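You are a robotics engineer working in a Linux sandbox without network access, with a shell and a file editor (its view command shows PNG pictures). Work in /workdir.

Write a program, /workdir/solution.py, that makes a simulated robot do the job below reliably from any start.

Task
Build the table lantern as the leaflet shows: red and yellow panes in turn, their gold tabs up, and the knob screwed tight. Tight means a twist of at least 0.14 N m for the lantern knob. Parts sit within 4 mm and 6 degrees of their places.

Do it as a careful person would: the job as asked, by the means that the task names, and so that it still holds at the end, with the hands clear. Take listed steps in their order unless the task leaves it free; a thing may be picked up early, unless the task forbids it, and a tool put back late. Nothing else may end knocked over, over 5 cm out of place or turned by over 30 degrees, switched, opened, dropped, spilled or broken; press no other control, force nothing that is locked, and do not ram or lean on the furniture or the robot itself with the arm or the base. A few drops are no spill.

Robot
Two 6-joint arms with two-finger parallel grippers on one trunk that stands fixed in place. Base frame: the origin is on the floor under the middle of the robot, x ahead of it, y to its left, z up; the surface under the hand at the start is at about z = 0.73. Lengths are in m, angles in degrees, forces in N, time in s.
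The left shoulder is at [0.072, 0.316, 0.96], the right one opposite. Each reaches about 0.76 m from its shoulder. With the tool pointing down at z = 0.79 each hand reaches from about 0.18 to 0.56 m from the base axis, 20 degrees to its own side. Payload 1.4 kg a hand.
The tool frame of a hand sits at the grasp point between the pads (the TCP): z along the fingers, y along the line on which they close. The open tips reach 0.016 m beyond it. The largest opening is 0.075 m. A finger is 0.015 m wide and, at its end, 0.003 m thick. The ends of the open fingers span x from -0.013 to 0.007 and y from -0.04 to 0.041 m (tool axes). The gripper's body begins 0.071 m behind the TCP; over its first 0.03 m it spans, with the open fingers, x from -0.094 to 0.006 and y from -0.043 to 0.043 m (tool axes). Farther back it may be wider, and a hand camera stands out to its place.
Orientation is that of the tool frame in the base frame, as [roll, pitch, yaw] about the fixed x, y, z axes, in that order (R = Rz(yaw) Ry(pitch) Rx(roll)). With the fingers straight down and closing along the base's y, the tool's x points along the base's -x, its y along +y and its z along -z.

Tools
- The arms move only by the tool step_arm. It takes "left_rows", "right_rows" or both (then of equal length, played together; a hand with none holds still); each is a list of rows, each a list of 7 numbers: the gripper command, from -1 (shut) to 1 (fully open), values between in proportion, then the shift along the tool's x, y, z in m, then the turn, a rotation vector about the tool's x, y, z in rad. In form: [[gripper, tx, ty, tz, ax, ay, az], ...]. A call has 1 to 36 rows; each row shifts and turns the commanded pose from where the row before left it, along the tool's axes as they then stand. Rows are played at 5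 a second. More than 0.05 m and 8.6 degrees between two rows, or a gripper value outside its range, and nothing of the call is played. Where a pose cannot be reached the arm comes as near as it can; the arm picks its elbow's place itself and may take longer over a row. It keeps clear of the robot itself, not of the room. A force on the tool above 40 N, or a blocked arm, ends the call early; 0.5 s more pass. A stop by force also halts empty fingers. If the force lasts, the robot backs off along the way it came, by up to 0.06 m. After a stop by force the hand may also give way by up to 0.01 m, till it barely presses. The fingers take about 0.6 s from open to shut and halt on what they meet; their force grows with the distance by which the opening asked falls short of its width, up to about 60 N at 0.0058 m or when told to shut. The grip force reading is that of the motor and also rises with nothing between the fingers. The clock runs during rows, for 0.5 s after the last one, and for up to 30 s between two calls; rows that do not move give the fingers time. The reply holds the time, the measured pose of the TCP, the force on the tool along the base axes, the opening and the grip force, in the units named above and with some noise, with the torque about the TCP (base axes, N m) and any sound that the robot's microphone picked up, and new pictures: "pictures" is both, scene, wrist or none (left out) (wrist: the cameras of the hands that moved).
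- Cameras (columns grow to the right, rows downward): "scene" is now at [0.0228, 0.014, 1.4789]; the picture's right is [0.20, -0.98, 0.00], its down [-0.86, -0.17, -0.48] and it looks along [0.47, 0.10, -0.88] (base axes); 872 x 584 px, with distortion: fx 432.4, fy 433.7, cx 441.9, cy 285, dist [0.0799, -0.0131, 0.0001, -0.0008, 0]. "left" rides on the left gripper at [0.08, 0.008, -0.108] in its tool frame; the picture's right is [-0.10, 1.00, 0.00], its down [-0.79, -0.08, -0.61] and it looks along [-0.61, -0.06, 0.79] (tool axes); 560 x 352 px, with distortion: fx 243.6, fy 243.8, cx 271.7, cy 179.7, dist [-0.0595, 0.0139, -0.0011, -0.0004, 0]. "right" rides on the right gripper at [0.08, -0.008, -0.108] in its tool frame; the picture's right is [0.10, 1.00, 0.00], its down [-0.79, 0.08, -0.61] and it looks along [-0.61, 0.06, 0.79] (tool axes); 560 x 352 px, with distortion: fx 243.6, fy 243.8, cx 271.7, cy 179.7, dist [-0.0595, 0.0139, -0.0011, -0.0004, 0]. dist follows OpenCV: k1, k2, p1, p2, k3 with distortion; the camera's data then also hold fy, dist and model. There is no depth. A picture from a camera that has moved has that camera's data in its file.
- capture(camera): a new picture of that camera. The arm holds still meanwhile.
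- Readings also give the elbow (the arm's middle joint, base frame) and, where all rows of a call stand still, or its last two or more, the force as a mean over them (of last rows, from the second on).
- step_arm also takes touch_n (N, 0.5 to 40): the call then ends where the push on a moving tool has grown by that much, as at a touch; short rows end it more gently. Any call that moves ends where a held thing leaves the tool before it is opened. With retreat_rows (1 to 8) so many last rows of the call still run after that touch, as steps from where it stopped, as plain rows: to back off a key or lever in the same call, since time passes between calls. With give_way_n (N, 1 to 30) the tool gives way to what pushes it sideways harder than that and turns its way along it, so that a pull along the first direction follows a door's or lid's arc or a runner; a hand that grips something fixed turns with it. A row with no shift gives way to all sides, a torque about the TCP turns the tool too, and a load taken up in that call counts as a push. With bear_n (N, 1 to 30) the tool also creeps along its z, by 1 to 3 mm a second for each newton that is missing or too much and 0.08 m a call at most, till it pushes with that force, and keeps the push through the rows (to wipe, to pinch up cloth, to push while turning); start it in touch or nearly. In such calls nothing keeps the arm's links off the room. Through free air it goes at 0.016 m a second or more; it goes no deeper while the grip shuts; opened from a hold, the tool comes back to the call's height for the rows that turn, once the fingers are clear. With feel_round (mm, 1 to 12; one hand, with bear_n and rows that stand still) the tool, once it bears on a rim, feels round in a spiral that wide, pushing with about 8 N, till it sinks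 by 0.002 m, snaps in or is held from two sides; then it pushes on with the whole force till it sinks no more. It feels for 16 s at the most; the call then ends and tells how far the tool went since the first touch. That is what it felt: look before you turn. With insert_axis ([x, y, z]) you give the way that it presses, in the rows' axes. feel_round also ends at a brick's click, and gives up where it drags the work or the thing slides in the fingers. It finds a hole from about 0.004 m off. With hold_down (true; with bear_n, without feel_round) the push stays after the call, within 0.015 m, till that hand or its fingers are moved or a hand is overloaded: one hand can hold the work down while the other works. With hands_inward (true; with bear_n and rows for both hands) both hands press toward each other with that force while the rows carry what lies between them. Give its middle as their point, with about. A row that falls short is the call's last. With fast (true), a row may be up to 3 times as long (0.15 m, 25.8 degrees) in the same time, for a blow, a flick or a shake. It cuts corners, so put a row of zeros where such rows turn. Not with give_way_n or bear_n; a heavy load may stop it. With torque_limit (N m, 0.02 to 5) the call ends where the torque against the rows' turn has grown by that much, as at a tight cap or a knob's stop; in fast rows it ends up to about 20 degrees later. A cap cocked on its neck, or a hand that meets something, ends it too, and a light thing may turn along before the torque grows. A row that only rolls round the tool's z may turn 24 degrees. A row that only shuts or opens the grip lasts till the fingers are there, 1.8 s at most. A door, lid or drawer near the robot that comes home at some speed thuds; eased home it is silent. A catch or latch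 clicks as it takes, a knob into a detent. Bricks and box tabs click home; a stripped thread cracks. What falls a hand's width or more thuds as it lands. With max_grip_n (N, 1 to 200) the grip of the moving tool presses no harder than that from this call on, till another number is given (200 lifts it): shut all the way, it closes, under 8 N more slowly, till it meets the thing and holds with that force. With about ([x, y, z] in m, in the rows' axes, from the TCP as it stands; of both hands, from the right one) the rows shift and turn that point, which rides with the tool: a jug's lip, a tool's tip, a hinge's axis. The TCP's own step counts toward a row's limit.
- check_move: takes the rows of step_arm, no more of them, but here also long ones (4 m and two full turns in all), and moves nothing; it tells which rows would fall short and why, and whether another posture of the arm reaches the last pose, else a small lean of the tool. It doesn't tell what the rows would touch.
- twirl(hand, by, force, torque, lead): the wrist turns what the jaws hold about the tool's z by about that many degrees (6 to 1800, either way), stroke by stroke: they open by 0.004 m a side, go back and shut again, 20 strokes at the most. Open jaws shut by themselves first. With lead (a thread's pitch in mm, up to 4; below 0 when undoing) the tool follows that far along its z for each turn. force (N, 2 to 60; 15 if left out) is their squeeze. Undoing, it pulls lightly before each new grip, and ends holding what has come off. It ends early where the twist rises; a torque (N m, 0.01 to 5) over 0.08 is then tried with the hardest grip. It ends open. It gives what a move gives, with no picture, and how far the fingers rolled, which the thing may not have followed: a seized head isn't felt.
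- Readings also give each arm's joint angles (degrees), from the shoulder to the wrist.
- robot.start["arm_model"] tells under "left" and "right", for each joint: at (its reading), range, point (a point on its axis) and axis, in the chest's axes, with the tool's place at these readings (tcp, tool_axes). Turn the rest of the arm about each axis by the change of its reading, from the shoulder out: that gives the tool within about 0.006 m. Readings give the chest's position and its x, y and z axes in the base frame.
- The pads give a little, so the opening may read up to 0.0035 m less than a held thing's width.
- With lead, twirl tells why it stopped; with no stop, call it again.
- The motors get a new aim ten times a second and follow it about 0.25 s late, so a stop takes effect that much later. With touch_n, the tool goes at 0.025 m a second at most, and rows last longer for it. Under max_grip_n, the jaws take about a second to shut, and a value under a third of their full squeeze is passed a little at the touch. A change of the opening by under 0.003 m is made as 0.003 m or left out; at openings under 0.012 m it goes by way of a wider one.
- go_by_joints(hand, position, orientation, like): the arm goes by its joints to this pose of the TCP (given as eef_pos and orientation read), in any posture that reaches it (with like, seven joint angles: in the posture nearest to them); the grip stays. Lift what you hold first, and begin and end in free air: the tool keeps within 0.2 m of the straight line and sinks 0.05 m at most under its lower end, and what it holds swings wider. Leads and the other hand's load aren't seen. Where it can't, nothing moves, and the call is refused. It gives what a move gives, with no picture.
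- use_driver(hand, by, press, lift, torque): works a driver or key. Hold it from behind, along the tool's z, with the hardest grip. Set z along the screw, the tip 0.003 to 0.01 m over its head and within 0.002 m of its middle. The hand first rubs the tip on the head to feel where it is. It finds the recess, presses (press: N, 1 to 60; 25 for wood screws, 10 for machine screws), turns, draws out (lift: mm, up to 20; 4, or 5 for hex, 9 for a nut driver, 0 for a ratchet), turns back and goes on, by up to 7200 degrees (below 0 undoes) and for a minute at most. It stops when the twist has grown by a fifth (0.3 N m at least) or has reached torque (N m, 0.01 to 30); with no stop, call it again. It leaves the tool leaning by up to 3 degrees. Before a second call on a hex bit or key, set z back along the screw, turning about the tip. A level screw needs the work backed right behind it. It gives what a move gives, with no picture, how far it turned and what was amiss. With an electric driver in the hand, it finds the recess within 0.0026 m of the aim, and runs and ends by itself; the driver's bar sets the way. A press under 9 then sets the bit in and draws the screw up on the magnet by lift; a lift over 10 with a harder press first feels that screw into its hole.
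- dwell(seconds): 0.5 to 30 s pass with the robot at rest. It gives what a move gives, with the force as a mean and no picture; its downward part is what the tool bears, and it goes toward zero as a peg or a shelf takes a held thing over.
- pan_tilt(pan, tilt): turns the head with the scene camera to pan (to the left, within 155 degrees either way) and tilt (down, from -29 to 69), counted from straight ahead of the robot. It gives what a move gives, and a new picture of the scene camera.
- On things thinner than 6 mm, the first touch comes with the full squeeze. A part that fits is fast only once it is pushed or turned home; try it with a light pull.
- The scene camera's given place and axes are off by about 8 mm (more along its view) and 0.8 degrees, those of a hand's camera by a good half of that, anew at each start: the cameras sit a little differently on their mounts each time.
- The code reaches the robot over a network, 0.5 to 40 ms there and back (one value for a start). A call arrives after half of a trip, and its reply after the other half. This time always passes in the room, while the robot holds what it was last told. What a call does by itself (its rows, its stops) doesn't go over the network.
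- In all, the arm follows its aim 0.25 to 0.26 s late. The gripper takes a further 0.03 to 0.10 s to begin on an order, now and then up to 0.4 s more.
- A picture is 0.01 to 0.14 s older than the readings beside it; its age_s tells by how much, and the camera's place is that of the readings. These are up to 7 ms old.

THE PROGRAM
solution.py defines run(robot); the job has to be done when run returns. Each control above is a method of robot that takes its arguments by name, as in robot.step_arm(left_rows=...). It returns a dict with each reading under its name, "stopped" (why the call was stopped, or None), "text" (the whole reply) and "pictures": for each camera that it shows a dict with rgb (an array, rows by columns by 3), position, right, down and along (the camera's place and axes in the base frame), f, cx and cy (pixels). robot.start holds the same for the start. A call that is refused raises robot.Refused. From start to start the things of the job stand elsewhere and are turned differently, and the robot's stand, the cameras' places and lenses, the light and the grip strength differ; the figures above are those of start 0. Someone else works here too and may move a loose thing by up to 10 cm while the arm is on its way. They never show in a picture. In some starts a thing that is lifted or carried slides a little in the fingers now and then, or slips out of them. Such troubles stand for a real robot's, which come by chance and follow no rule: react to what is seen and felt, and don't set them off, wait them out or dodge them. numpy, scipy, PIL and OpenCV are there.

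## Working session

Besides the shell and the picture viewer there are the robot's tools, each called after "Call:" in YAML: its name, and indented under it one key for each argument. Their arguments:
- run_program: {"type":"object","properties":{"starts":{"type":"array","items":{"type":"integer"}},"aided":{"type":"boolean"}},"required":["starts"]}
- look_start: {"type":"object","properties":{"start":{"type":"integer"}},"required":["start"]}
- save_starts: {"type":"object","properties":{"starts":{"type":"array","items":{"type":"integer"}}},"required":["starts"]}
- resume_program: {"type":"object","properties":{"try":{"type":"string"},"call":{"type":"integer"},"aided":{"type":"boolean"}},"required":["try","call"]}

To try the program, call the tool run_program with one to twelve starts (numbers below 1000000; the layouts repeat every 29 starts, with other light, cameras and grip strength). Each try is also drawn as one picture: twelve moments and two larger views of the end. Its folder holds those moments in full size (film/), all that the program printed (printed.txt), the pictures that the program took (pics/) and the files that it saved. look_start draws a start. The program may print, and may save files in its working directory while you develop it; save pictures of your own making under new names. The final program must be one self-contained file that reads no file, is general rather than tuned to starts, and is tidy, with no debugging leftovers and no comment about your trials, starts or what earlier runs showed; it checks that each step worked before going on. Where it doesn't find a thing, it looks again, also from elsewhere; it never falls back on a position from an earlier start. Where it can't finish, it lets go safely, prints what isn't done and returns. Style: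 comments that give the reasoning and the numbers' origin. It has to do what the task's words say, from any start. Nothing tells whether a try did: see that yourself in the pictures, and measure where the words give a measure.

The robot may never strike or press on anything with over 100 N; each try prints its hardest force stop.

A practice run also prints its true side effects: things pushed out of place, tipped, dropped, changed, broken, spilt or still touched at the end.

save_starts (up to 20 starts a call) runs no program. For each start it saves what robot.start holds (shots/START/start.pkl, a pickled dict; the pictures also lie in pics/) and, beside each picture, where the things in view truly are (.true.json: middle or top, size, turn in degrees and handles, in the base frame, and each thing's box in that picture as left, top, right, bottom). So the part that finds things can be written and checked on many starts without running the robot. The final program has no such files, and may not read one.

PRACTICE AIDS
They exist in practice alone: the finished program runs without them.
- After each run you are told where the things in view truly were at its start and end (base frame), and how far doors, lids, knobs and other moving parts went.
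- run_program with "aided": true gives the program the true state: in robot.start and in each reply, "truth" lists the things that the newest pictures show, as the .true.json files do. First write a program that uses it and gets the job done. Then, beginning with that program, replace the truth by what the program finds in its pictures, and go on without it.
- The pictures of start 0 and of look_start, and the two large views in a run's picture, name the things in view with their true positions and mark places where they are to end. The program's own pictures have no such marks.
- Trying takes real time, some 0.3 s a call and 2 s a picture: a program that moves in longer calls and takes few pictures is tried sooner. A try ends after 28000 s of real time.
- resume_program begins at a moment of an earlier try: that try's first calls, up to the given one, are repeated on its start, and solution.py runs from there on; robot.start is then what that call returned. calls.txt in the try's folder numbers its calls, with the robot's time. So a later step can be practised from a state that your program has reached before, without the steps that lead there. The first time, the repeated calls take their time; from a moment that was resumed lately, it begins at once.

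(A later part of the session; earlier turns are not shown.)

```bash
cd /workdir && cat src/h_eyes.py
```

```text
# ---------------------------------------------------------------- looking

class Trouble(Exception):
    """A step did not go as planned; the caller looks again and retries or gives up."""


class Part(Thing):
    """A thing on the table. It counts as lost until a picture has shown it."""

    def __init__(self, belief, name):
        self.kind = KINDS[name]
        super().__init__(belief, name, self.kind.shape)
        self.lost, self.fitted = True, 0        # fitted: the number of its seat on the lantern, from 1
        self.haunts = []        # (parent, pose) of seats that it may have dropped into
        self.tints = []

    def astray(self):
        """Whether it is lost, or sits on something that is."""
        return self.lost or isinstance(self.parent, Part) and self.parent.astray()

    def rests(self):
        """Its ways to lie on the table, turned in steps of some 6 mm at its ends, nearest to how it lay."""
        poses = []
        for rest in self.kind.rests:
            upright = tilt_of(rest) < 1 * DEG
            period = self.kind.period * DEG if upright else 2 * np.pi
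            radius = np.linalg.norm(apply(rest, self.shape.corners)[:, :2], axis=1).max()
            count = int(period * np.clip(radius, 0.025, 0.14) / (8 * MM)) + 1
            poses += [pose(turn=(upright * yaw_of(self.world()) + period * ((k + 0.5) / count - 0.5)) * Z) @ rest
                      for k in range(count)]
        return poses

    def adrift(self, T, shift, turn):
        """Covariance of its pose T when it may be shifted (mm) and turned (degrees) flat on the table."""
        spins_unseen = self.kind.period == 0 and tilt_of(T) < 45 * DEG
        return doubt([shift, shift, 0.15], [0.05, 0.05, 0 if spins_unseen else turn], inv(T) @ flat(T))

    def lay(self, T, shift, turn):
        """Notes that it lies on the table at T, give or take so many mm and degrees."""
        self.put(None, T, self.adrift(T, shift, turn), self.adrift(T, 4, 10 if self.name == 'knob' else 3))

    def lose(self):
        """Notes that its place is unknown; the last one is kept, to begin the search there."""
        if self.parent and not isinstance(self.parent, Arm):
            self.haunts = self.haunts + [(self.parent, self.T)]
        self.put(None, self.world(), FIXED)
        self.lost = True

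    def seat(self, parent, T):
        """Notes that it sits in a seat of the parent. A part that hangs on a rim shows as a slip."""
        shift, turn = self.kind.joint.play
        self.put(parent, T, doubt(np.array(shift), np.array(turn)), doubt([2, 2, 5], [2.5, 2.5, 2 * (self.kind.period > 0)]))


class Eyes:
    """What stands where, as the three cameras tell it."""

    TRUNK, GROUND = trunk_shape(), ground_shape()
    HEAD_DOUBT = doubt([5, 5, 12], 0.7)
    ENOUGH = 50             # pixels of outline; less could be matched by chance

    def __init__(self, robot):
        self.robot = robot
        self.belief = Belief()
        self.arms = self.left, self.right = [Arm(self.belief, robot.start, side) for side in ('left', 'right')]
        self.head = Thing(self.belief, 'scene', T=View(robot.start['pictures']['scene']).read, cover=self.HEAD_DOUBT)
        self.table = pose([0.55, 0, TABLE])     # the middle of its top
        # The large things come first: once found, they explain the pixels in which small ones might be fancied.
        names = ['foot', 'roof', 'crown', 'rack', 'stand', 'leaflet'] + 6 * ['pane'] + 6 * ['post'] + ['candle', 'knob']
        self.things = [Part(self.belief, name) for name in names]
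        self.foot, self.roof, self.crown, self.rack, self.stand, self.leaflet = self.things[:6]
        self.panes, self.posts = self.things[6:12], self.things[12:18]
        self.candle, self.knob = self.things[18:]
        for part, holder, seat in zip(self.panes + self.posts, 6 * [self.rack] + 6 * [self.stand], BAYS + COLLARS):
            part.seat(holder, seat)

    def other(self, arm):
        return self.arms[arm is self.left]

    def held(self, arm):
        return next((thing for thing in self.things if thing.parent is arm), None)

    def known(self):
        """The things whose places are known."""
        return [thing for thing in self.things if not thing.astray()]

    def family(self, thing):
        """A thing and all that sits on it."""
        return [thing] + [each for child in self.things if child.parent is thing for each in self.family(child)]

    @staticmethod
    def skins(things):
        """Points all over these things, in the room."""
        return np.vstack([np.zeros((1, 3))] + [apply(thing.world(), thing.shape.skin) for thing in things])

    def hiders(self, camera, skip):
        """All that may stand between a camera and the things in `skip`, in the camera's frame."""
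        back = inv(camera.world())
        hiders = [(thing.shape, back @ thing.world(), 0) for thing in self.known() if thing not in skip]
        for arm in self.arms:
            own = camera.parent is arm
            hiders += [(shape, back @ T, 0.7 * MM if own else 4 * MM) for shape, T in arm.bodies()[:1 if own else None]]
        return hiders + [(self.TRUNK, back, 0)] * (camera is self.head)

    def forecast(self, camera, thing):
        """A thing's pose in a camera's frame, and how that pose depends on the filter's errors."""
        T = thing.world()
        return inv(camera.world()) @ T, adjoint(inv(T)) @ (thing.jacobian() - camera.jacobian())

    @staticmethod
    def joined(things):
        """The things as one shape, in the frame of the first."""
        return Group([(thing.shape, inv(things[0].world()) @ thing.world()) for thing in things])

    def match(self, view, camera, things, share, noise=FIXED, guess=FIXED):
        """Fits things as one in a picture, and learns from it if that share of their outline shows.

        noise is added to the fit's own. guess is added to the doubt of a pose that was itself read off the picture.
        """
        T, jacobian = self.forecast(camera, things[0])
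        fit = Fit(view, self.joined(things), T, jacobian @ self.belief.cover @ jacobian.T, self.hiders(camera, things))
        if fit.length >= self.ENOUGH and fit.share >= share:
            step, own_noise = fit.reading()
            self.belief.loosen(things[0].block, guess)
            self.belief.learn(jacobian, step, own_noise + noise)
        return fit

    def locate(self, views, thing):
        """Matches a thing in (camera, picture) pairs. True: found; False: not there; None: the pictures do not tell."""
        def attempt():
            fits = [self.match(view, camera, [thing], thing.kind.share) for camera, view in views]
            fits = [fit for fit in fits if fit.length >= self.ENOUGH]
            return np.average([fit.share for fit in fits], weights=[fit.length for fit in fits]) if fits else np.nan

        before = self.belief.save()
        share = attempt()
        if share < 0.8 and thing.slip.any():
            # It may have slipped. A looser fit always gains a little, so it must gain clearly, over all pictures.
            after = self.belief.save()
            self.belief.restore(before)
            self.belief.loosen(thing.block, thing.slip)
            looser = attempt()
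            if looser > max(share + 0.07, thing.kind.share + 0.03):
                share = looser
            else:
                self.belief.restore(after)
        if share >= thing.kind.share:
            for camera, view in views if thing in self.panes else []:
                self.see_colour(view, camera, thing)
            return True
        return False if share < thing.kind.share - 0.12 else None

    def see_colour(self, view, camera, pane):
        """Notes green over red in a pane's ground colour: low for a red pane, high for a yellow one."""
        T = inv(camera.world()) @ pane.world()
        points, _ = visible_edges(view, self.GROUND, T, self.hiders(camera, [pane]))
        if len(points) > 10 and abs(unit(T[:3, 3]) @ T[:3, 1]) > 0.25:
            red, green, _ = view.smooth[view.index(view.project(apply(T, points)))].T
            pane.tints = pane.tints + [np.median(green / (red + 0.01))]

    def picture(self, camera):
        view = View(self.robot.capture(camera=camera.name)['pictures'][camera.name])
        arm = camera.parent
        if arm:
            arm.moved([arm.linkage.joints(view.read @ inv(arm.mount))])
            self.orient(view, camera)
        return view

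    def orient(self, view, camera):
        """A hand camera that may be far off is first set right by all things at once, which cannot be mistaken."""
        things = [thing for thing in self.known() if thing.parent not in self.arms]
        if things and (camera.jacobian() @ self.belief.cover @ camera.jacobian().T)[3:, 3:].trace() > (1.2 * DEG) ** 2:
            self.match(view, camera, things, 0.3, doubt(2.5, 0.5))

    def look(self, cameras, things):
        """Takes pictures and locates the things in them, in this order."""
        views = [(camera, self.picture(camera)) for camera in cameras]
        return {thing: self.locate(views, thing) if thing in self.known() else None for thing in things}

    def see_fingers(self, arm, view):
        """The fingers' outline in the hand's picture tells where the camera sits on its mount."""
        jacobian = np.zeros((6, Belief.SIZE))
        jacobian[:, arm.camera.block] = -adjoint(arm.camera.T)
        fit = Fit(view, jaw_shape(round(arm.gap / MM)), inv(arm.camera.T), jacobian @ self.belief.cover @ jacobian.T, [])
        if fit.share > 0.45:
            self.belief.learn(jacobian, *fit.reading())

    # ------------------------------------------------------------ finding things anew

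    def find_table(self):
        """Turns the head to the table and returns its picture. The window's rails look like the far edge, so several distances are tried."""
        view = View(self.robot.pan_tilt(pan=0, tilt=58)['pictures']['scene'])
        self.head.put(None, view.read, self.HEAD_DOUBT)
        fits = [Fit(view, table_shape(), inv(view.read) @ pose([x, 0, TABLE]), doubt([20, 80, 12], [0.7, 0.7, 2]), self.hiders(self.head, []))
                for x in np.arange(0.42, 0.7, 0.05)]
        best = max(fits, key=lambda fit: fit.share)
        if best.share < 0.4:
            raise Trouble('the table does not show')
        self.table = flat(view.read @ best.pose())
        return view

    def grid(self, step, margin):
        """Places on the table, at least `margin` from its edges."""
        x, y = (np.arange(margin - size / 2, size / 2 - margin, step) for size in TABLE_SIZE)
        return apply(self.table, np.stack(np.broadcast_arrays(x[:, None], y, 0), axis=-1).reshape(-1, 3))

    def find(self, view, camera, thing):
        """Seeks a thing, with all that sits on it, in the seats it has been near and all over the table."""
        family, before, options = self.family(thing), self.belief.save(), []
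        shape = self.joined(family)
        search = Search(view, camera.world(), self.grid(7 * MM, -20 * MM), self.hiders(camera, family))
        others = self.skins([each for each in self.known() if each not in family])
        for parent, T in thing.haunts + [(None, T) for T in search.poses(shape, thing.rests())]:
            if parent:
                thing.seat(parent, T)
                self.belief.loosen(thing.block, thing.slip)
            else:
                thing.lay(T, 5, 10 if thing is self.knob else 4)
            fit = self.match(view, camera, family, thing.kind.share, guess=FIXED if parent else thing.adrift(T, 60, 30))
            filled = 1 if parent else search.fills(apply(fit.pose(), shape.skin))
            apart = parent or thing.shape.distance(apply(inv(thing.world()), others)).min() > -5 * MM
            # The shorter an outline, the more of it may be matched by chance.
            if fit.length >= self.ENOUGH and fit.share >= thing.kind.share + 1.3 / np.sqrt(fit.length) and filled > 0.65 and apart:
                options.append((fit.share * filled ** 2 * fit.length ** 0.3, self.belief.save()))
            self.belief.restore(before)
        if options:
            self.belief.restore(max(options, key=lambda option: option[0])[1])
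        return bool(options)

    def survey(self, view, camera):
        """Checks the loose things in a picture, and seeks those that are lost or not where they were."""
        for thing in self.things:
            if thing.fitted or thing.parent in self.arms or thing.parent and thing.parent.astray():
                continue
            if thing.lost or self.locate([(camera, view)], thing) is False:
                # A part that misses from its bay may also mean that its holder was taken to stand one bay off.
                if not self.find(view, camera, thing) and not thing.lost and thing.parent in (self.rack, self.stand):
                    self.find(view, camera, thing.parent)
```

```bash
cd /workdir && cat src/i_moves.py
```

```text
# ---------------------------------------------------------------- moving

class Moves(Eyes):
    """Brings the hands to true poses, through friction and sag, and clear of all that is known."""

    # Folded over its own base, an arm hides nothing from the head and keeps off the furniture beside it.
    PARK = np.array([45, -40, 115, 80, 0, 0]) * DEG

    def note(self, arm, reply, path=()):
        """Takes in the readings after a move along a path of joint angles."""
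        for each in self.arms:
            q = each.linkage.joints(read_pose(reply, each.side))
            each.moved([*path[:-1], q] if each is arm else [q])
            each.gap, each.twist = reply[each.side + '_finger_gap'], reply[each.side + '_wrist_torque'][2]
        thing = self.held(arm)
        if thing and abs(arm.gap - arm.span) > 3.2 * MM:
            thing.lose()
            arm.weight = 0.0
            raise Trouble('the %s slipped out of the fingers' % thing.name)

    def play(self, arm, aims, path=(), **options):
        """Commands joint angles, one set to a row; a step that is too long for a row is split."""
        rows = []
        for T in arm.linkage.tool(np.array(aims)):
            way = step_between(arm.command, T)
            for left in range(int(max(np.linalg.norm(way[:3]) / 0.048, np.linalg.norm(way[3:]) / (8.4 * DEG))) + 1, 0, -1):
                step = step_between(arm.command, T) / left
                rows.append([float(arm.grip), *step.tolist()])
                arm.command = nudge(arm.command, step)
        for first in range(0, len(rows), 36):
            reply = self.robot.step_arm(**{arm.side + '_rows': rows[first:first + 36]}, **options)
            if reply['stopped'] or 'out of reach' in reply['text']:
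                self.note(arm, reply)
                raise Trouble(reply['stopped'] or 'the %s arm fell short' % arm.side)
        self.note(arm, reply, path)

    def follow(self, arm, path):
        """Leads the joints along a list of readings, each by as much as friction and load hold it back.

        A joint that is to stay is aimed at the middle of its friction, where it does not creep.
        Returns how far each joint fell short, and how far it last ran one way.
        """
        anchor, aims, run = arm.q, [], np.zeros(6)
        for q in path:
            step = np.where(np.abs(q - anchor) > 0.07 * DEG, q - anchor, 0)
            run = np.where(step * run < 0, 0, run) + step
            anchor = anchor + step
            lead = np.where(run > 0, arm.lead[1], np.where(run < 0, arm.lead[0], arm.lead.mean(axis=0)))
            aims.append(np.clip(anchor + lead + arm.weight * arm.sag(q), Linkage.LOW, Linkage.HIGH))
        self.play(arm, aims + aims[-1:], path)
        return anchor - arm.q, run

    def adapt(self, arm, short, run):
        """Learns from how far the joints fell short after a move through free air."""
        sliding = np.abs(run) > 1.0 * DEG
        if self.held(arm):
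            sag = arm.sag(arm.q) * sliding
            extra = sag @ short / (sag @ sag + (0.25 * DEG) ** 2)
            arm.weight, short = arm.weight + extra, short - extra * sag
        for way, moved in enumerate([run < 0, run > 0]):
            arm.lead[way] += 0.2 * np.clip(short, -0.4 * DEG, 0.4 * DEG) * (moved & sliding)

    def trace(self, arm, poses):
        """Moves the tool through true poses, of which the first is about the present one."""
        path = arm.joints_for(poses)
        if arm.linkage.room(path[1:]).min() < -1 * DEG:
            raise Trouble('out of reach of the %s arm' % arm.side)
        travel = np.where(np.abs(path[-1] - arm.q) > 0.1 * DEG, np.sign(path[-1] - path[-2]), arm.travel)
        return self.follow(arm, list(arm.joints_for(poses[1:], travel)))

    def line(self, arm, T, pace=10 * MM, free=True):
        """Moves the tool straight to a true pose, by `pace` a row; not free: it may bear on something."""
        start = arm.world()
        way = gap_between(start, T)
        count = int(max(np.linalg.norm(way[:3]) / pace, np.linalg.norm(way[3:]) / (3 * DEG))) + 1
        outcome = self.trace(arm, np.array([pose(start[:3, 3] + share * way[:3], rot(share * way[3:]) @ start[:3, :3])
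                                            for share in np.arange(count + 1) / count]))
        if free:
            self.adapt(arm, *outcome)

    def settle(self, arm, T, points, tolerance):
        """Corrects until points that ride on the tool stand where pose T would put them, mainly sideways.

        A joint that is moved comes to rest some 0.15 degrees off at random, so each correction
        uses only those joints that gain more than they spoil.
        """
        weights, damping, extra = np.array([1, 1, 0.3]), 0.06 ** 2 * len(points), np.zeros(6)
        for attempt in range(12):
            now = apply(arm.world(), points)
            miss = ((apply(T, points) - now) * weights).ravel()
            if np.abs(miss).max() < tolerance * (1 + 0.08 * attempt):
                return
            _, pivots, axes = arm.linkage.frames(arm.q)
            levers = (np.cross(axes[:, None], now - pivots[:, None]) * weights).reshape(6, -1).T
            options = []
            for used in list(itertools.product([0, 1], repeat=6))[1:]:
                A = levers * used
                step = np.linalg.solve(A.T @ A + damping * np.eye(6), A.T @ miss)
                options.append((np.sum((miss - A @ step) ** 2) + np.sum((0.1 * DEG * A) ** 2) + damping * step @ step, step))
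            step = min(options, key=lambda option: option[0])[1]
            sense = np.sign(step)
            step = step + arm.bent(arm.q) - arm.bent(arm.q, np.where(sense, sense, arm.travel))
            step += sense * 0.07 * DEG * (np.abs(step) < 0.07 * DEG)
            before, extra = arm.q, extra * (extra * sense > 0)
            self.follow(arm, [before + step + extra])
            # A joint that stuck is asked for more the next time.
            extra = np.where(np.abs(arm.q - before) < 0.3 * np.abs(step), extra + 0.15 * DEG * sense, 0)

    def relax(self, arm):
        """Takes the strain off the joints where they stand."""
        self.follow(arm, [arm.q])

    def open_jaws(self, arm, opening):
        grip = 2 * opening / JAW_SPAN - 1
        if grip != arm.grip:
            arm.grip = grip
            self.play(arm, [arm.linkage.joints(arm.command)] * 2)

    def shut_jaws(self, arm, squeeze):
        arm.grip = -1.0
        self.play(arm, [arm.linkage.joints(arm.command)] * 3, max_grip_n=squeeze)

    def sync(self, arm):
        """Makes the robot's commanded pose the present one, which rows then count from."""
        arm.command = arm.linkage.tool(arm.q)
        angles = Rotation.from_matrix(arm.command[:3, :3]).as_euler('xyz', degrees=True)
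        self.note(arm, self.robot.go_by_joints(hand=arm.side, position=arm.command[:3, 3].tolist(), orientation=angles.tolist()))

    # ------------------------------------------------------------ finding a way

    def fixtures(self, skip=None):
        """Points on the robot's trunk and on all things at rest."""
        return np.vstack([self.TRUNK.skin, self.skins([thing for thing in self.known() if thing.parent not in self.arms and thing is not skip])])

    def obstacles(self, arm):
        """Points on all that this arm must not touch."""
        other = self.other(arm)
        return np.vstack([self.fixtures(), self.skins([thing for thing in self.things if thing.parent is other])]
                         + [apply(T, shape.skin) for shape, T in other.bodies()])

    def clearance(self, arm, q, points, gap=None, laden=True):
        """Distance of the arm and its load from the points, the table and the furniture beside it, up to 60 mm."""
        bodies, thing = arm.bodies(q, gap), self.held(arm)
        if thing and laden:
            bodies.append((thing.shape, bodies[0][1] @ thing.T))
        least = 60 * MM
        for shape, T in bodies:
            corners = apply(T, shape.corners)
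            low, high = corners.min(axis=0), corners.max(axis=0)
            beside = TABLE_SIZE[1] / 2 + 0.1 - np.abs(corners[:, 1] - self.table[1, 3]).max()
            least = min(least, low[2] - TABLE, beside)
            near = points[((points > low - least) & (points < high + least)).all(axis=1)]
            if len(near):
                least = min(least, shape.distance(apply(inv(T), near)).min())
        return least

    @staticmethod
    def between(arm, a, b):
        """Readings from a to b, at most 25 mm and 5 degrees apart at the tool."""
        T = arm.linkage.tool(np.linspace(a, b, 21))
        turns = Rotation.from_matrix(T[1:, :3, :3] @ T[:-1, :3, :3].transpose(0, 2, 1)).magnitude()
        count = 20 * max(np.linalg.norm(np.diff(T[:, :3, 3], axis=0), axis=1).max() / (25 * MM), turns.max() / (5 * DEG))
        return list(np.linspace(a, b, int(count) + 2)[1:])

    def route(self, arm, goal):
        """Readings that lead to the goal clear of everything: straight in the joints, or by raised poses."""
        points, ends = self.obstacles(arm), [arm.q, goal]
        margins = [(self.clearance(arm, q, points) - 2 * MM, arm.world(q)[:3, 3]) for q in ends]

        def free(a, b):
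            # On the move the tool is up to 15 mm off its way; near the ends the way may be as tight as they are.
            for q in self.between(arm, a, b):
                here = arm.world(q)[:3, 3]
                needed = min(22 * MM, *(margin + 0.1 * np.linalg.norm(here - place) for margin, place in margins))
                if self.clearance(arm, q, points) < needed:
                    return False
            return True

        # Chains of stops grow from both ends in turn, upward at first and ever more at random, until two meet.
        random, trees = np.random.default_rng(0), [[[q]] for q in ends]
        for attempt in range(300):
            side = attempt % 2
            chain = trees[side][-1]
            for other in sorted(trees[1 - side], key=len)[:4]:
                if free(chain[-1], other[-1]):
                    stops = (other + chain[::-1]) if side else (chain + other[::-1])
                    return [q for a, b in zip(stops, stops[1:]) for q in self.between(arm, a, b) + [b]]
            tree, wild = trees[1 - side], min(1, attempt / 12)
            for _ in range(30):
                chain = tree[random.integers(len(tree))]
                T = arm.world(chain[-1])
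                T = pose(T[:3, 3] + random.uniform(0.02, 0.1) * Z + wild * (random.normal(0, 0.04, 3) - 0.02 * X),
                         rot(wild * random.normal(0, 0.15, 3)) @ T[:3, :3])
                q = arm.joints_for(T)
                if arm.linkage.room(q) > 2 * DEG and T[2, 3] < 1.25 and free(chain[-1], q):
                    tree.append(chain + [q])
                    break
        raise Trouble('no free way for the %s arm' % arm.side)

    def travel(self, arm, T):
        q = arm.joints_for(T)
        if arm.linkage.room(q) < -1 * DEG:
            raise Trouble('out of reach of the %s arm' % arm.side)
        self.adapt(arm, *self.follow(arm, self.route(arm, q)))

    def back_off(self, arm):
        """Lifts the hand straight up, as far as it can, until it and its load are clear of the parts."""
        points = self.fixtures()
        for _ in range(7):
            T = raised(arm.world(), 30 * MM)
            gains = self.clearance(arm, arm.q, points) < 12 * MM and T[2, 3] < 1.08
            if gains and arm.linkage.room(arm.joints_for(T)) > 0:
                self.line(arm, T, 5 * MM, free=False)

    def park(self, arm):
        q = self.PARK * [np.sign(arm.linkage.base[1]), 1, 1, 1, 1, 1]
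        if np.abs(arm.q - q).max() > 3 * DEG:
            self.follow(arm, self.route(arm, q))

    # ------------------------------------------------------------ posting a hand's camera

    def watch(self, arm, target, dip, across=None, busy=()):
        """Posts an idle arm where its camera sees a place from about `dip` above; False if it cannot.

        across: a heading that the line of sight should cross; busy: (shape, pose) pairs to keep clear of.
        """
        tools = [arm.world()]
        for facing, slope, distance in itertools.product(AROUND, (-15, -5, 5, 15), np.arange(0.28, 0.5, 0.05)):
            down = dip + slope * DEG
            sight = np.cos(down) * heading(facing * DEG) - np.sin(down) * Z
            # The camera sees past the fingers best some 18 degrees off the tool's axis.
            tools.append(grasp(target - distance * sight, facing * DEG, 72 * DEG - down) @ pose(-arm.mount[:3, 3]))
        tools = np.array(tools)
        q, cameras = arm.joints_for(tools), tools @ arm.mount
        sights = target - cameras[:, :3, 3]
        # Near is sharp; the elbow should stay over the robot's own platform; staying put saves a move.
        merits = -2 * np.linalg.norm(sights, axis=1) - 0.7 * np.abs(np.arcsin(-unit(sights)[:, 2]) - dip)
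        merits -= 0.3 * np.maximum(np.sign(arm.linkage.base[1]) * q[:, 0], 0) + 0.3 * np.maximum(-q[:, 1], 0)
        if across is not None:
            merits += np.abs(np.sin(np.arctan2(sights[:, 1], sights[:, 0]) - across))
        x, y, z = apply(inv(cameras[0]), target)
        merits[0] += 0.4 if abs(x) < 0.35 * z and -0.55 * z < y < -0.1 * z and z < 0.5 else -np.inf
        merits[arm.linkage.room(q) < 3 * DEG] = -np.inf
        points = np.vstack([self.obstacles(arm)] + [apply(T, shape.skin) for shape, T in busy])
        screens = [(thing.shape, thing.world()) for thing in self.known()] + [(self.TRUNK, EYE)]
        for best in np.argsort(-merits)[:np.isfinite(merits).sum()]:
            # What stands within a hand's breadth of the target belongs to the view.
            end, eye = target - 0.13 * unit(sights[best]), cameras[best, :3, 3]
            if any(shape.hides(apply(inv(T), [end]), apply(inv(T), eye), 5 * MM)[0] for shape, T in screens):
                continue
            if self.clearance(arm, q[best], points, JAW_SPAN) > (40 if best else 33) * MM:
                if best:
                    self.travel(arm, tools[best])
                self.open_jaws(arm, JAW_SPAN)
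                return True
        return False

    def peer(self, target, across=None):
        """Looks down on a place with the nearest idle hand that can, and checks all that shows."""
        for arm in sorted(self.arms, key=lambda arm: np.linalg.norm(arm.linkage.base - target)):
            if not self.held(arm) and self.watch(arm, target, 55 * DEG, across):
                view = self.picture(arm.camera)
                self.survey(view, arm.camera)
                return view, arm.camera
        return None
```

```bash
cd /workdir && cat src/j_hands.py
```

```text
# ---------------------------------------------------------------- taking, fitting and setting down

# hold: the tool's pose in the part's frame; goal: which of the goals on offer.
Plan = namedtuple('Plan', 'arm grip hold goal')


class Hands(Moves):
    """Picks parts up and brings them into their seats or onto the table."""

    # The corners of the hand that come nearest to the table: fingertips, body, camera.
    KEEL = mm((6, 0, 15), (-7, 0, 15), (-94, 0, -65), (92, 0, -95), (111, 0, -120))
    HOVER = 70 * MM         # the look before a grasp is from this high, where the fingers clear a post's top
    LEAD_IN = 15 * MM       # a part is brought to this height over its first touch

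    # ------------------------------------------------------------ choosing how

    def ease(self, arm, grip, poses, heights):
        """How well an arm can have each hold on a part at these poses and heights, in radians; -inf: not at all."""
        tools = poses[..., None, :, :] @ grip.holds
        true = inv(arm.shift()) @ tools
        room = np.min([arm.linkage.room(arm.linkage.joints(raised(true, h)) - arm.errors[0]) for h in heights], axis=0)
        lowest = (tools[..., 2, :3] @ self.KEEL.T).min(axis=-1) + tools[..., 2, 3] + heights[0]
        able = (room > 2 * DEG) & (lowest > TABLE + 1.5 * MM) & (np.abs(tools[..., 2, 1]) < 0.3)
        lean = np.abs(np.arccos(-tools[..., 2, 2].clip(-1, 1)) - grip.tilt * DEG)
        return np.where(able, np.minimum(room, 15 * DEG) + 0.1 * room - 0.25 * lean, -np.inf)

    def ways(self, thing, T):
        """(arm, grip, ease of each hold) for taking a thing that stands at T (... x 4 x 4, all upright or all lying)."""
        grips = thing.kind.grips if T[..., 2, 2].mean() > 0.7 else thing.kind.side_grips
        return [(arm, grip, self.ease(arm, grip, T, (0, self.HOVER))) for arm in self.arms for grip in grips]

    def present_ways(self, thing):
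        """The ways to take a thing as it stands now; a thing in the hand stays there."""
        if thing.parent in self.arms:
            return [(thing.parent, thing.parent.holding._replace(holds=inv(thing.T)[None]), np.array([20 * DEG]))]
        return self.ways(thing, thing.world())

    def heights(self, thing):
        """The heights over its seat at which a part must be within reach."""
        joint = thing.kind.joint
        return np.linspace(joint.rest, joint.entry + self.LEAD_IN, 3)

    def prospect(self, ways, goals, heights):
        """The ease of the best way to one of the goals, by reach alone."""
        return np.max([np.minimum(take, self.ease(arm, grip, goals, heights).max(axis=-2)).max(axis=-1)
                       for arm, grip, take in ways], axis=0)

    def choose(self, thing, goals, heights, worth=0):
        """The plan that leaves the joints most room and the hand clear at both ends, or None."""
        options = []
        for arm, grip, take in self.present_ways(thing):
            put = self.ease(arm, grip, goals, heights)
            merits = np.minimum(take, put) + 0.3 * (take + put) + np.reshape(worth, (-1, 1))
            options += [(merits[goal, hold], Plan(arm, grip, grip.holds[hold], goal)) for goal, hold in np.argwhere(np.isfinite(merits))]
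        points, rooms = self.fixtures(thing), {}

        def room(plan, T, heights):
            tool = T @ plan.hold
            key = (plan.arm, plan.grip.opening, heights[-1], (tool.round(3) + 0.0).tobytes())
            if key not in rooms:
                rooms[key] = min(self.clearance(plan.arm, plan.arm.joints_for(raised(tool, h)), points, plan.grip.opening, False)
                                 for h in heights)
            return rooms[key]

        # Up to 8 mm, each millimetre of room for the hand counts like a degree and a half of the joints'.
        best, best_merit = None, -np.inf
        for merit, plan in sorted(options, key=lambda option: -option[0]):
            if merit < best_merit or len(rooms) > 1200:
                break
            at_take = 8 * MM if thing.parent is plan.arm else room(plan, thing.world(), np.linspace(0, self.HOVER, 3))
            if at_take > 0.5 * MM:
                both = np.minimum([at_take, room(plan, goals[plan.goal], heights)], 8 * MM)
                merit -= 1.5 * DEG * (16 - both.sum() / MM)
                if both.min() > 0.5 * MM and merit > best_merit:
                    best, best_merit = plan, merit
        return best

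    def free_poses(self, thing, rest, step, turns):
        """Poses in which a thing can rest on the table clear of all others, with these headings."""
        corners = apply(rest, thing.shape.corners)
        places = self.grid(step, 0)
        poses = np.array([pose(place, turn * Z) for place in places[places[:, 0] < 0.62] for turn in turns])
        others = self.fixtures(thing)
        rim = corners[ConvexHull(corners[:, :2]).vertices]
        rim = np.vstack([rim, (rim + np.roll(rim, 1, axis=0)) / 2, rim / 2])
        rims = rim @ poses[:, :3, :3].transpose(0, 2, 1) + poses[:, None, :3, 3]
        clear = cKDTree(others[others[:, 2] < TABLE + 0.2, :2]).query(rims[..., :2], distance_upper_bound=0.02)[0].min(axis=1) > 15 * MM
        on_top = (np.abs(apply(inv(self.table), rims)[..., :2]) < TABLE_SIZE / 2 - 10 * MM).all(axis=(1, 2))
        return poses[clear & on_top] @ rest

    # ------------------------------------------------------------ doing it

    def marks(self):
        """The large things at rest, by which the cameras keep their bearings."""
        return [thing for thing in self.things[:6] if thing.parent not in self.arms]

    def confirm(self, cameras, things):
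        """Looks at the things and at the large ones around; one that is not there ends the step."""
        seen = self.look(cameras, [mark for mark in self.marks() if mark not in things] + things)
        for thing in things:
            if seen[thing] is False:
                raise Trouble('the %s is not where it was' % thing.name)
        return seen

    def inspect(self, arm, things):
        """Looks with the hand's own camera, which cannot judge distance well, and with the two others across it."""
        return self.confirm([self.other(arm).camera, arm.camera, self.head], things)

    def post(self, arm, thing, hold, poses, heights):
        """Posts the other arm clear of this one's work at the poses, where it sees the last from the side."""
        stops = [raised(T, h) for T in poses for h in (0, heights[-1], self.HOVER)]
        busy = [body for T in stops for body in arm.bodies(arm.joints_for(T @ hold), 60 * MM) + [(thing.shape, T)]]
        target = poses[-1][:3, 3] + (heights[1] + 0.03) * Z
        return self.watch(self.other(arm), target, 25 * DEG, yaw_of(poses[-1] @ hold), busy)

    def fetch(self, thing, plan, goal, heights):
        """Takes a thing, unless it is in the hand, and holds it over the goal, with the other hand looking on."""
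        arm = plan.arm
        posted = self.post(arm, thing, plan.hold, [thing.world(), goal], heights)
        if not posted:
            self.park(self.other(arm))
        if thing.parent is not arm:
            self.take(thing, plan)
        self.travel(arm, raised(goal, heights[-1]) @ inv(thing.T))
        if not posted:
            self.post(arm, thing, plan.hold, [goal], heights)

    def take(self, thing, plan):
        arm, grip, hold, _ = plan
        holder = [thing.parent] if thing.parent else []
        self.open_jaws(arm, grip.opening)
        self.travel(arm, raised(thing.world() @ hold, self.HOVER))
        self.confirm([arm.camera], holder + [thing])
        self.line(arm, raised(thing.world() @ hold, 25 * MM))
        if not self.confirm([arm.camera], holder + [thing])[thing]:
            raise Trouble('the %s does not show clearly' % thing.name)
        self.line(arm, thing.world() @ hold, 5 * MM)
        self.settle(arm, thing.world() @ hold, mm((0, -20, 8), (0, 20, 8)), 1.2 * MM)
        self.relax(arm)
        self.shut_jaws(arm, grip.squeeze)
        # The pads give about a millimetre.
        if abs(arm.gap + 1.2 * MM - grip.width) > 3 * MM:
            self.open_jaws(arm, grip.opening)
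            raise Trouble('the fingers did not close on the %s' % thing.name)
        rise = thing.kind.joint.entry + self.LEAD_IN if thing.parent in self.family(self.foot) else thing.kind.rise
        thing.haunts = [(thing.parent, thing.T)] if thing.parent else []
        # The pads centre the thing and square it to themselves; it stays free to pivot between them.
        pads = inv(thing.world()) @ arm.world() @ PAD
        thing.pass_to(arm, doubt([.5, 1, .5], [1, 1.5, 1], pads), doubt([3, .5, 3], [1.5, 7, 1.5], pads))
        thing.T[1, 3] -= apply(thing.T @ hold, PAD[:3, 3])[1]
        arm.holding, arm.span, arm.weight = grip, arm.gap, thing.kind.weight
        self.line(arm, raised(arm.world(), rise), 4 * MM)

    def let_go(self, arm):
        """Opens the hand on a thing that already counts as resting, and lifts it clear."""
        arm.weight = 0.0
        self.relax(arm)
        self.open_jaws(arm, arm.holding.opening)
        self.line(arm, raised(arm.world(), 30 * MM), 5 * MM)
        self.back_off(arm)

    def put_down(self, thing, goal):
        arm = thing.parent
        self.inspect(arm, [thing])
        # Aimed a little under the table, the soft arm gives the load up to it.
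        self.line(arm, raised(goal, -1 * MM - 0.4 * MM * arm.weight) @ inv(thing.T), 3 * MM, free=False)
        thing.lay(pose([*thing.world()[:2, 3], goal[2, 3]], goal[:3, :3]), 3, 3)
        self.let_go(arm)
        self.inspect(arm, [thing])

    def sink(self, thing, base, seat):
        """Lowers a part toward its seat as long as it goes; True if it gets there.

        Pressed hard onto a rim, a leaning tool skids off. So each step asks for little more than the
        part has reached, and only the middle of a long way, where it is guided, is gone in strides.
        """
        arm, joint = thing.parent, thing.kind.joint

        def height():
            return (inv(base.world() @ seat) @ thing.world())[2, 3]

        while height() > joint.rest + 1 * MM:
            before = height()
            stride = np.clip(min(2 * (joint.entry - before), before - 16 * MM), 6 * MM, 40 * MM)
            aim = max(min(before, joint.entry) - stride, joint.rest - 1.5 * MM)
            self.line(arm, raised(base.world() @ seat, aim) @ inv(thing.T), max(2 * MM, stride / 8), free=False)
            if height() > min(before, joint.entry) - 0.4 * (min(before, joint.entry) - aim):
                break
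        return height() < joint.rest + 2.5 * MM

    def insert(self, thing, base, seat):
        """Brings a held part into its seat on the base, and lets go once the cameras see it there."""
        arm, joint = thing.parent, thing.kind.joint

        def tool(height):
            return raised(base.world() @ seat, height) @ inv(thing.T)

        thing.haunts = thing.haunts[:1] + [(base, seat)]
        self.inspect(arm, [base, thing])
        # The cameras are least sure along the hand's line of sight, so a miss is followed by tries along it.
        for offset in mm(0, 0, 1.3, -1.3, 2.5, -2.5):
            self.line(arm, tool(joint.entry + 5 * MM), 4 * MM)
            self.inspect(arm, [base, thing])
            self.settle(arm, pose(offset * heading(yaw_of(arm.world()))) @ tool(joint.entry + 3 * MM),
                        apply(thing.T, joint.points), joint.tolerance)
            for _ in range(2):
                if not self.sink(thing, base, seat):
                    break
                # A part that is pushed up in the fingers lets the hand sink all the same.
                self.inspect(arm, [base, thing])
                if (inv(base.world() @ seat) @ thing.world())[2, 3] < joint.rest + 2.5 * MM:
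                    thing.seat(base, seat)
                    self.let_go(arm)
                    self.inspect(arm, [base, thing])
                    return
            self.belief.loosen(thing.block, 0.1 * thing.slip)
        raise Trouble('the %s does not go into its seat' % thing.name)
```

```bash
cd /workdir && cat src/k_job.py
```

```text
# ---------------------------------------------------------------- the job

class Job(Hands):
    """The leaflet's steps: foot, candle, six posts, crown, six panes in turn, roof, knob."""

    BOSS = 86.5 * MM        # on the roof: where the knob comes home
    TURNING = Grip(grasps(mm(0, 0, 11.5), [0], [35]), 28 * MM, 38 * MM, 20, 35)
    SWINGS = np.arange(63, -64, -7) * DEG       # a stroke, clockwise from above: the thread is right-handed

    def __init__(self, robot):
        super().__init__(robot)
        self.stages = [[self.candle], self.posts, [self.crown], self.panes, [self.roof], [self.knob]]
        self.idle_twists = [0.1]        # N m: the wrist's friction, as read while the knob runs free
        self.tight = False

    # ------------------------------------------------------------ seats

    def seats(self, part):
        """What a part sits on, and its seats there (seats x the turns in which it fits each)."""
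        base, places, count = {
            'candle': (self.foot, [pose(FLOOR * Z)], 24),
            'post': (self.foot, raised(np.array(SOCKETS), FLOOR), 24),
            'crown': (self.foot, [pose((FLOOR + POST - PEG) * Z)], 6),
            'pane': (self.crown, raised(np.array(SLOTS), PEG - POST), 2),
            'roof': (self.crown, [pose(4 * MM * Z)], 6),
            'knob': (self.roof, [pose(92 * MM * Z)], 24)}[part.name]
        return base, np.array(places)[:, None] @ spins(count)

    def seat_of(self, part):
        """Which seat a part is seen to sit in, well within the task's 4 mm and 6 degrees, or None."""
        base, seats = self.seats(part)
        for index, turns in enumerate(seats if part.parent is base and not part.lost else []):
            for seat in turns:
                step = step_between(seat, part.T)
                if np.linalg.norm(step[:3]) < 3 * MM and np.linalg.norm(step[3:5 + bool(part.kind.period)]) < 4.5 * DEG:
                    return index
        return None

    def is_yellow(self, pane):
        """Green over red is about 0.25 on a red pane and 0.7 on a yellow one."""
        for _ in range(2):
            if not pane.tints and pane in self.known():
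                self.peer(apply(pane.world(), 100 * MM * Z), yaw_of(pane.world()))
        if not pane.tints:
            raise Trouble("a pane's colour does not show")
        return np.median(pane.tints) > 0.45

    def choices(self, parts):
        """(part, seat) pairs still to do, the best first.

        The hand's camera hangs low behind the fingers, so it takes the nearest parts first and fills the farthest seats first.
        """
        base, seats = self.seats(parts[0])
        taken = {part.fitted - 1: part for part in parts if part.fitted}
        loose = [part for part in parts if not part.fitted]
        arm = min(self.arms, key=lambda arm: np.linalg.norm(arm.linkage.base - loose[0].world()[:3, 3]))
        loose.sort(key=lambda part: (part.parent not in self.arms, part.parent is not base,
                                     np.linalg.norm(part.world()[:2, 3] - arm.linkage.base[:2])))
        free = sorted(set(range(len(seats))) - set(taken),
                      key=lambda k: -np.linalg.norm((base.world() @ seats[k, 0])[:2, 3] - arm.linkage.base[:2]))
        pairs = [(part, k) for k in free for part in loose]
        if parts is self.panes:
            yellow = {pane: self.is_yellow(pane) for pane in parts}
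            ease = {(pane, k): max(-1, self.prospect(self.present_ways(pane), base.world() @ seats[k], self.heights(pane))) for pane, k in pairs}
            orders = [list(zip(loose, order)) for order in itertools.permutations(free)]
            orders = [order for order in orders
                      if len({yellow[pane] ^ k % 2 for pane, k in order + [(pane, k) for k, pane in taken.items()]}) == 1]
            if not orders:
                raise Trouble('the panes do not show as three red and three yellow')
            orders.sort(key=lambda order: sorted(ease[pair] for pair in order), reverse=True)
            pairs = list(dict.fromkeys(pair for order in orders for pair in order))
        # A part in the hand, or one that hangs on the lantern, comes before all others.
        urgent = loose[0].parent in self.arms or loose[0].parent is base
        return [(part, k) for part, k in pairs if part is loose[0] or not urgent]

    # ------------------------------------------------------------ the steps

    def get_ready(self):
        """Finds everything with the head, then lets each hand's camera learn where its arm truly is."""
        self.survey(self.find_table(), self.head)
        self.seek(self.foot)
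        for arm, thing in [(self.left, self.rack), (self.right, self.crown)]:
            for target in [self.foot, thing] if thing in self.known() else [self.foot]:
                if self.watch(arm, target.world()[:3, 3] + 0.05 * Z, 55 * DEG):
                    self.survey(self.picture(arm.camera), arm.camera)
            self.park(arm)
        for thing in self.things:
            if thing is not self.leaflet:
                self.seek(thing)

    def convenience(self, feet):
        """For each pose of the foot, the ease of the hardest thing to be done on it."""
        places = {self.foot: feet}
        eases = []
        for parts in self.stages:
            base, seats = self.seats(parts[0])
            goals = places[base][:, None, None] @ seats
            places[parts[0]] = goals[:, 0, 0]
            if parts[0] is self.knob:
                eases.append(np.max([self.stroke(arm, goals[:, 0, 0, :3, 3])[1] for arm in self.arms], axis=0))
                continue
            ways = [(arm, grip, take.max(axis=0)) for arm, grip, take in self.ways(parts[0], np.array([part.world() for part in parts]))]
            if not parts[0].kind.period:        # round parts: one turn in the seat stands for all, with any heading of the hand
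                goals = goals[:, :, :1]
                ways = [(arm, grip, take.max()) for arm, grip, take in ways]
            eases.append(self.prospect(ways, goals, self.heights(parts[0])[::2]).min(axis=1))
        return np.maximum(eases, -10 * DEG).min(axis=0)

    def place_foot(self):
        """Where the lantern would stand out of easy reach, its foot is first set nearer, by as little as will do."""
        foot = self.foot
        self.seek(foot)
        now = -np.inf if foot.parent else self.convenience(foot.world()[None])[0]
        if now > 3 * DEG:
            return
        goals = self.free_poses(foot, EYE, 15 * MM, yaw_of(foot.world()) + np.array([-15, 0, 15]) * DEG)
        shifts = np.linalg.norm(goals[:, :2, 3] - foot.world()[:2, 3], axis=1)
        goals, shifts = goals[shifts < 0.18], shifts[shifts < 0.18]
        worth = np.minimum(self.convenience(goals), 8 * DEG)
        plan = self.choose(foot, goals, (0, 25 * MM), np.where(worth > now + 1.5 * DEG, 10 * (worth - 0.3 * shifts), -np.inf))
        if plan:
            self.fetch(foot, plan, goals[plan.goal], (0, 25 * MM))
            self.put_down(foot, goals[plan.goal])

    def shunt(self, part, goals=None):
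        """Lays a part on the table, where given so that it can next be brought to one of the goals."""
        options = []
        for rest in part.kind.rests:
            upright = tilt_of(rest) < 1 * DEG
            turns = np.arange(0, part.kind.period or 1 if upright else 360, 20) * DEG
            poses = self.free_poses(part, rest, 40 * MM, turns)
            worth = -0.5 * np.linalg.norm(poses[:, :2, 3] - part.world()[:2, 3], axis=1)
            if goals is not None and len(poses):
                worth += 2 * np.maximum(self.prospect(self.ways(part, poses), goals, self.heights(part)), -30 * DEG)
            options.append((poses, worth))
        poses, worth = map(np.concatenate, zip(*options))
        plan = self.choose(part, poses, (0, 25 * MM), worth)
        if not plan:
            raise Trouble('no hand can handle the %s where it is' % part.name)
        self.fetch(part, plan, poses[plan.goal], (0, 25 * MM))
        self.put_down(part, poses[plan.goal])

    def add_one(self, parts):
        """Fits one more of these parts."""
        self.survey(self.picture(self.head), self.head)
        base, seats = self.seats(parts[0])
        for thing in [base] + parts:
            self.seek(thing)
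        if self.count_in(parts):
            return
        for _ in range(3):
            for part in parts:
                if tilt_of(part.world()) > 45 * DEG and not part.parent:
                    # Which end of a lying part is which shows only from near.
                    picture = self.peer(apply(part.world(), part.shape.corners.mean(axis=0)))
                    if picture and not self.find(*picture, part):
                        raise Trouble('the %s does not show from near' % part.name)
            choices = self.choices(parts)
            for part, k in choices:
                goals = base.world() @ seats[k]
                plan = self.choose(part, goals, self.heights(part))
                if plan:
                    self.fetch(part, plan, goals[plan.goal], self.heights(part))
                    self.insert(part, base, seats[k, plan.goal])
                    if not self.count_in([part]):
                        raise Trouble('the %s does not sit right' % part.name)
                    return
            part, k = choices[0]
            self.shunt(part, base.world() @ seats[k])
        raise Trouble('the %s cannot be brought within reach of its seat' % part.name)

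    def count_in(self, parts):
        """Ticks off those that are newly seen in their seats; True if there are any."""
        newly = [part for part in parts if not part.fitted and self.seat_of(part) is not None]
        for part in newly:
            part.fitted = 1 + self.seat_of(part)
        if self.roof in newly:
            # From here on only the stud matters, and the whole roof's outline would place it a millimetre off.
            self.roof.shape = roof_shape(whole=False)
            self.belief.loosen(self.roof.block, doubt([1, 1, 0.5], 0))
        return bool(newly)

    # ------------------------------------------------------------ screwing the knob down

    def stroke(self, arm, centres):
        """For a knob at these places: the middle heading of the best stroke, and that stroke's ease."""
        out = np.arctan2(centres[:, 1] - arm.linkage.base[1], centres[:, 0] - arm.linkage.base[0])
        knobs = np.array([[pose(centre, (middle + swing) * Z) for swing in self.SWINGS[::3]] for centre, middle in zip(centres, out)])
        return out, self.ease(arm, self.TURNING, knobs, (0, 20 * MM)).min(axis=(1, 2))

    def screw(self):
        """Turns the knob stroke by stroke. The hand cannot point straight down this high, so it leans and swings round."""
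        knob, hold = self.knob, self.TURNING.holds[0]
        arm = max(self.arms, key=lambda arm: self.stroke(arm, knob.world()[None, :3, 3])[1][0])
        swings = self.stroke(arm, knob.world()[None, :3, 3])[0] + self.SWINGS

        def tools(centre, swings):
            return np.array([pose(centre, swing * Z) @ hold for swing in swings])

        self.park(self.other(arm))
        self.open_jaws(arm, 50 * MM)
        self.travel(arm, raised(tools(knob.world()[:3, 3], swings)[0], 45 * MM))
        self.confirm([arm.camera, self.head], [self.roof, knob])
        self.line(arm, tools(knob.world()[:3, 3], swings)[0], 5 * MM)
        lead, firm, strain = np.zeros(3), False, 0.0
        for _ in range(40):
            self.belief.loosen(knob.block, doubt([.1, .1, .4], 0))
            self.confirm([arm.camera], [self.roof, knob])
            centre, proud = knob.world()[:3, 3], knob.T[2, 3] - self.BOSS
            self.settle(arm, tools(centre, swings)[0], PAD[None, :3, 3], 1.5 * MM)
            # A light grip lets the knob centre itself; at 0.0075 N m for each newton it would slip before the knob is tight.
            firm = firm or proud < 1.2 * MM
            self.shut_jaws(arm, 45 if firm else self.TURNING.squeeze)
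            if abs(arm.gap + 1.2 * MM - self.TURNING.width) > 3 * MM:
                raise Trouble('the fingers did not close on the knob')
            # Until the thread has taken, the hand bears down a little.
            path = tools(centre - (1.0 * MM if proud > 4.3 * MM else 0) * Z, swings)
            at = 0
            while at < len(path) - 1:
                stride = 2 if firm else 9
                self.trace(arm, path[at:at + stride + 1])
                at = min(at + stride, len(path) - 1)
                before, strain = strain, arm.twist - np.median(self.idle_twists)
                if firm and (strain > 0.27 or min(before, strain) > 0.17):
                    self.tight = True
                    arm.holding = self.TURNING
                    self.let_go(arm)
                    self.confirm([arm.camera, self.head], [self.roof, knob])
                    return
                if not firm:
                    self.idle_twists.append(arm.twist)
                    if strain > 0.08:
                        firm = True
                        self.shut_jaws(arm, 45)
            self.relax(arm)
            self.open_jaws(arm, self.TURNING.opening)
            # The swing back ends off by much the same each time.
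            self.trace(arm, tools(centre + lead, swings[::-1]))
            lead -= 0.6 * ((arm.world() @ inv(hold))[:3, 3] - centre)
        raise Trouble('the knob does not come tight')

    # ------------------------------------------------------------ when something goes wrong

    def seek(self, thing):
        """Looks for a lost thing with the hands' cameras all over the table, beginning where it was last."""
        places = self.grid(0.2, 0.1)
        for place in sorted(places[places[:, 0] < 0.75], key=lambda place: np.linalg.norm(place - thing.world()[:3, 3])):
            if thing in self.known():
                return
            self.peer(place)
        if thing not in self.known():
            raise Trouble('the %s is nowhere to be seen' % thing.name)

    def withdraw(self):
        """Brings both arms to rest from wherever a step has left them."""
        for arm in self.arms:
            self.sync(arm)
            if arm.grip == -1 and not self.held(arm):
                self.open_jaws(arm, min(arm.gap + 12 * MM, JAW_SPAN))
            self.back_off(arm)
        for arm in sorted(self.arms, key=lambda arm: abs(arm.world()[1, 3])):
            self.park(arm)

    def recover(self):
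        """Clears the head's view and takes stock; what is not where it was counts as lost until it is found."""
        self.withdraw()
        view = self.picture(self.head)
        self.survey(view, self.head)
        for thing in self.known():
            if not thing.fitted and not thing.parent in self.arms and self.locate([(self.head, view)], thing) is False:
                thing.lose()

    def attempt(self, step, *arguments):
        """Does a step, taking stock and trying again up to four times."""
        for tries in range(5):
            try:
                if tries:
                    self.recover()
                return step(*arguments)
            except (Trouble, self.robot.Refused) as trouble:
                print('Trouble:', trouble)
        raise Trouble('a step failed five times')

    def build(self):
        for arm in self.arms:
            self.see_fingers(arm, View(self.robot.start['pictures'][arm.side]))
        self.attempt(self.withdraw)
        self.attempt(self.get_ready)
        self.attempt(self.place_foot)
        for parts in self.stages:
            while not all(part.fitted for part in parts):
                self.attempt(self.add_one, parts)
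        self.attempt(self.screw)

    def finish(self):
        """Lays down whatever is still in a hand, and parks."""
        for arm in self.arms:
            if self.held(arm):
                self.shunt(self.held(arm))
        self.withdraw()

    def undone(self):
        names = [part.name for parts in self.stages for part in parts if not part.fitted]
        return ['fit %d x %s' % (names.count(name), name) for name in dict.fromkeys(names)] + ['screw the knob tight'] * (not self.tight)


def run(robot):
    job = Job(robot)
    for task in (job.build, lambda: job.attempt(job.finish)):
        try:
            task()
        except Trouble as trouble:
            print('Giving up:', trouble)
    print('Not done: ' + ', '.join(job.undone()) if job.undone() else 'The lantern is built and its knob is tight.')
```

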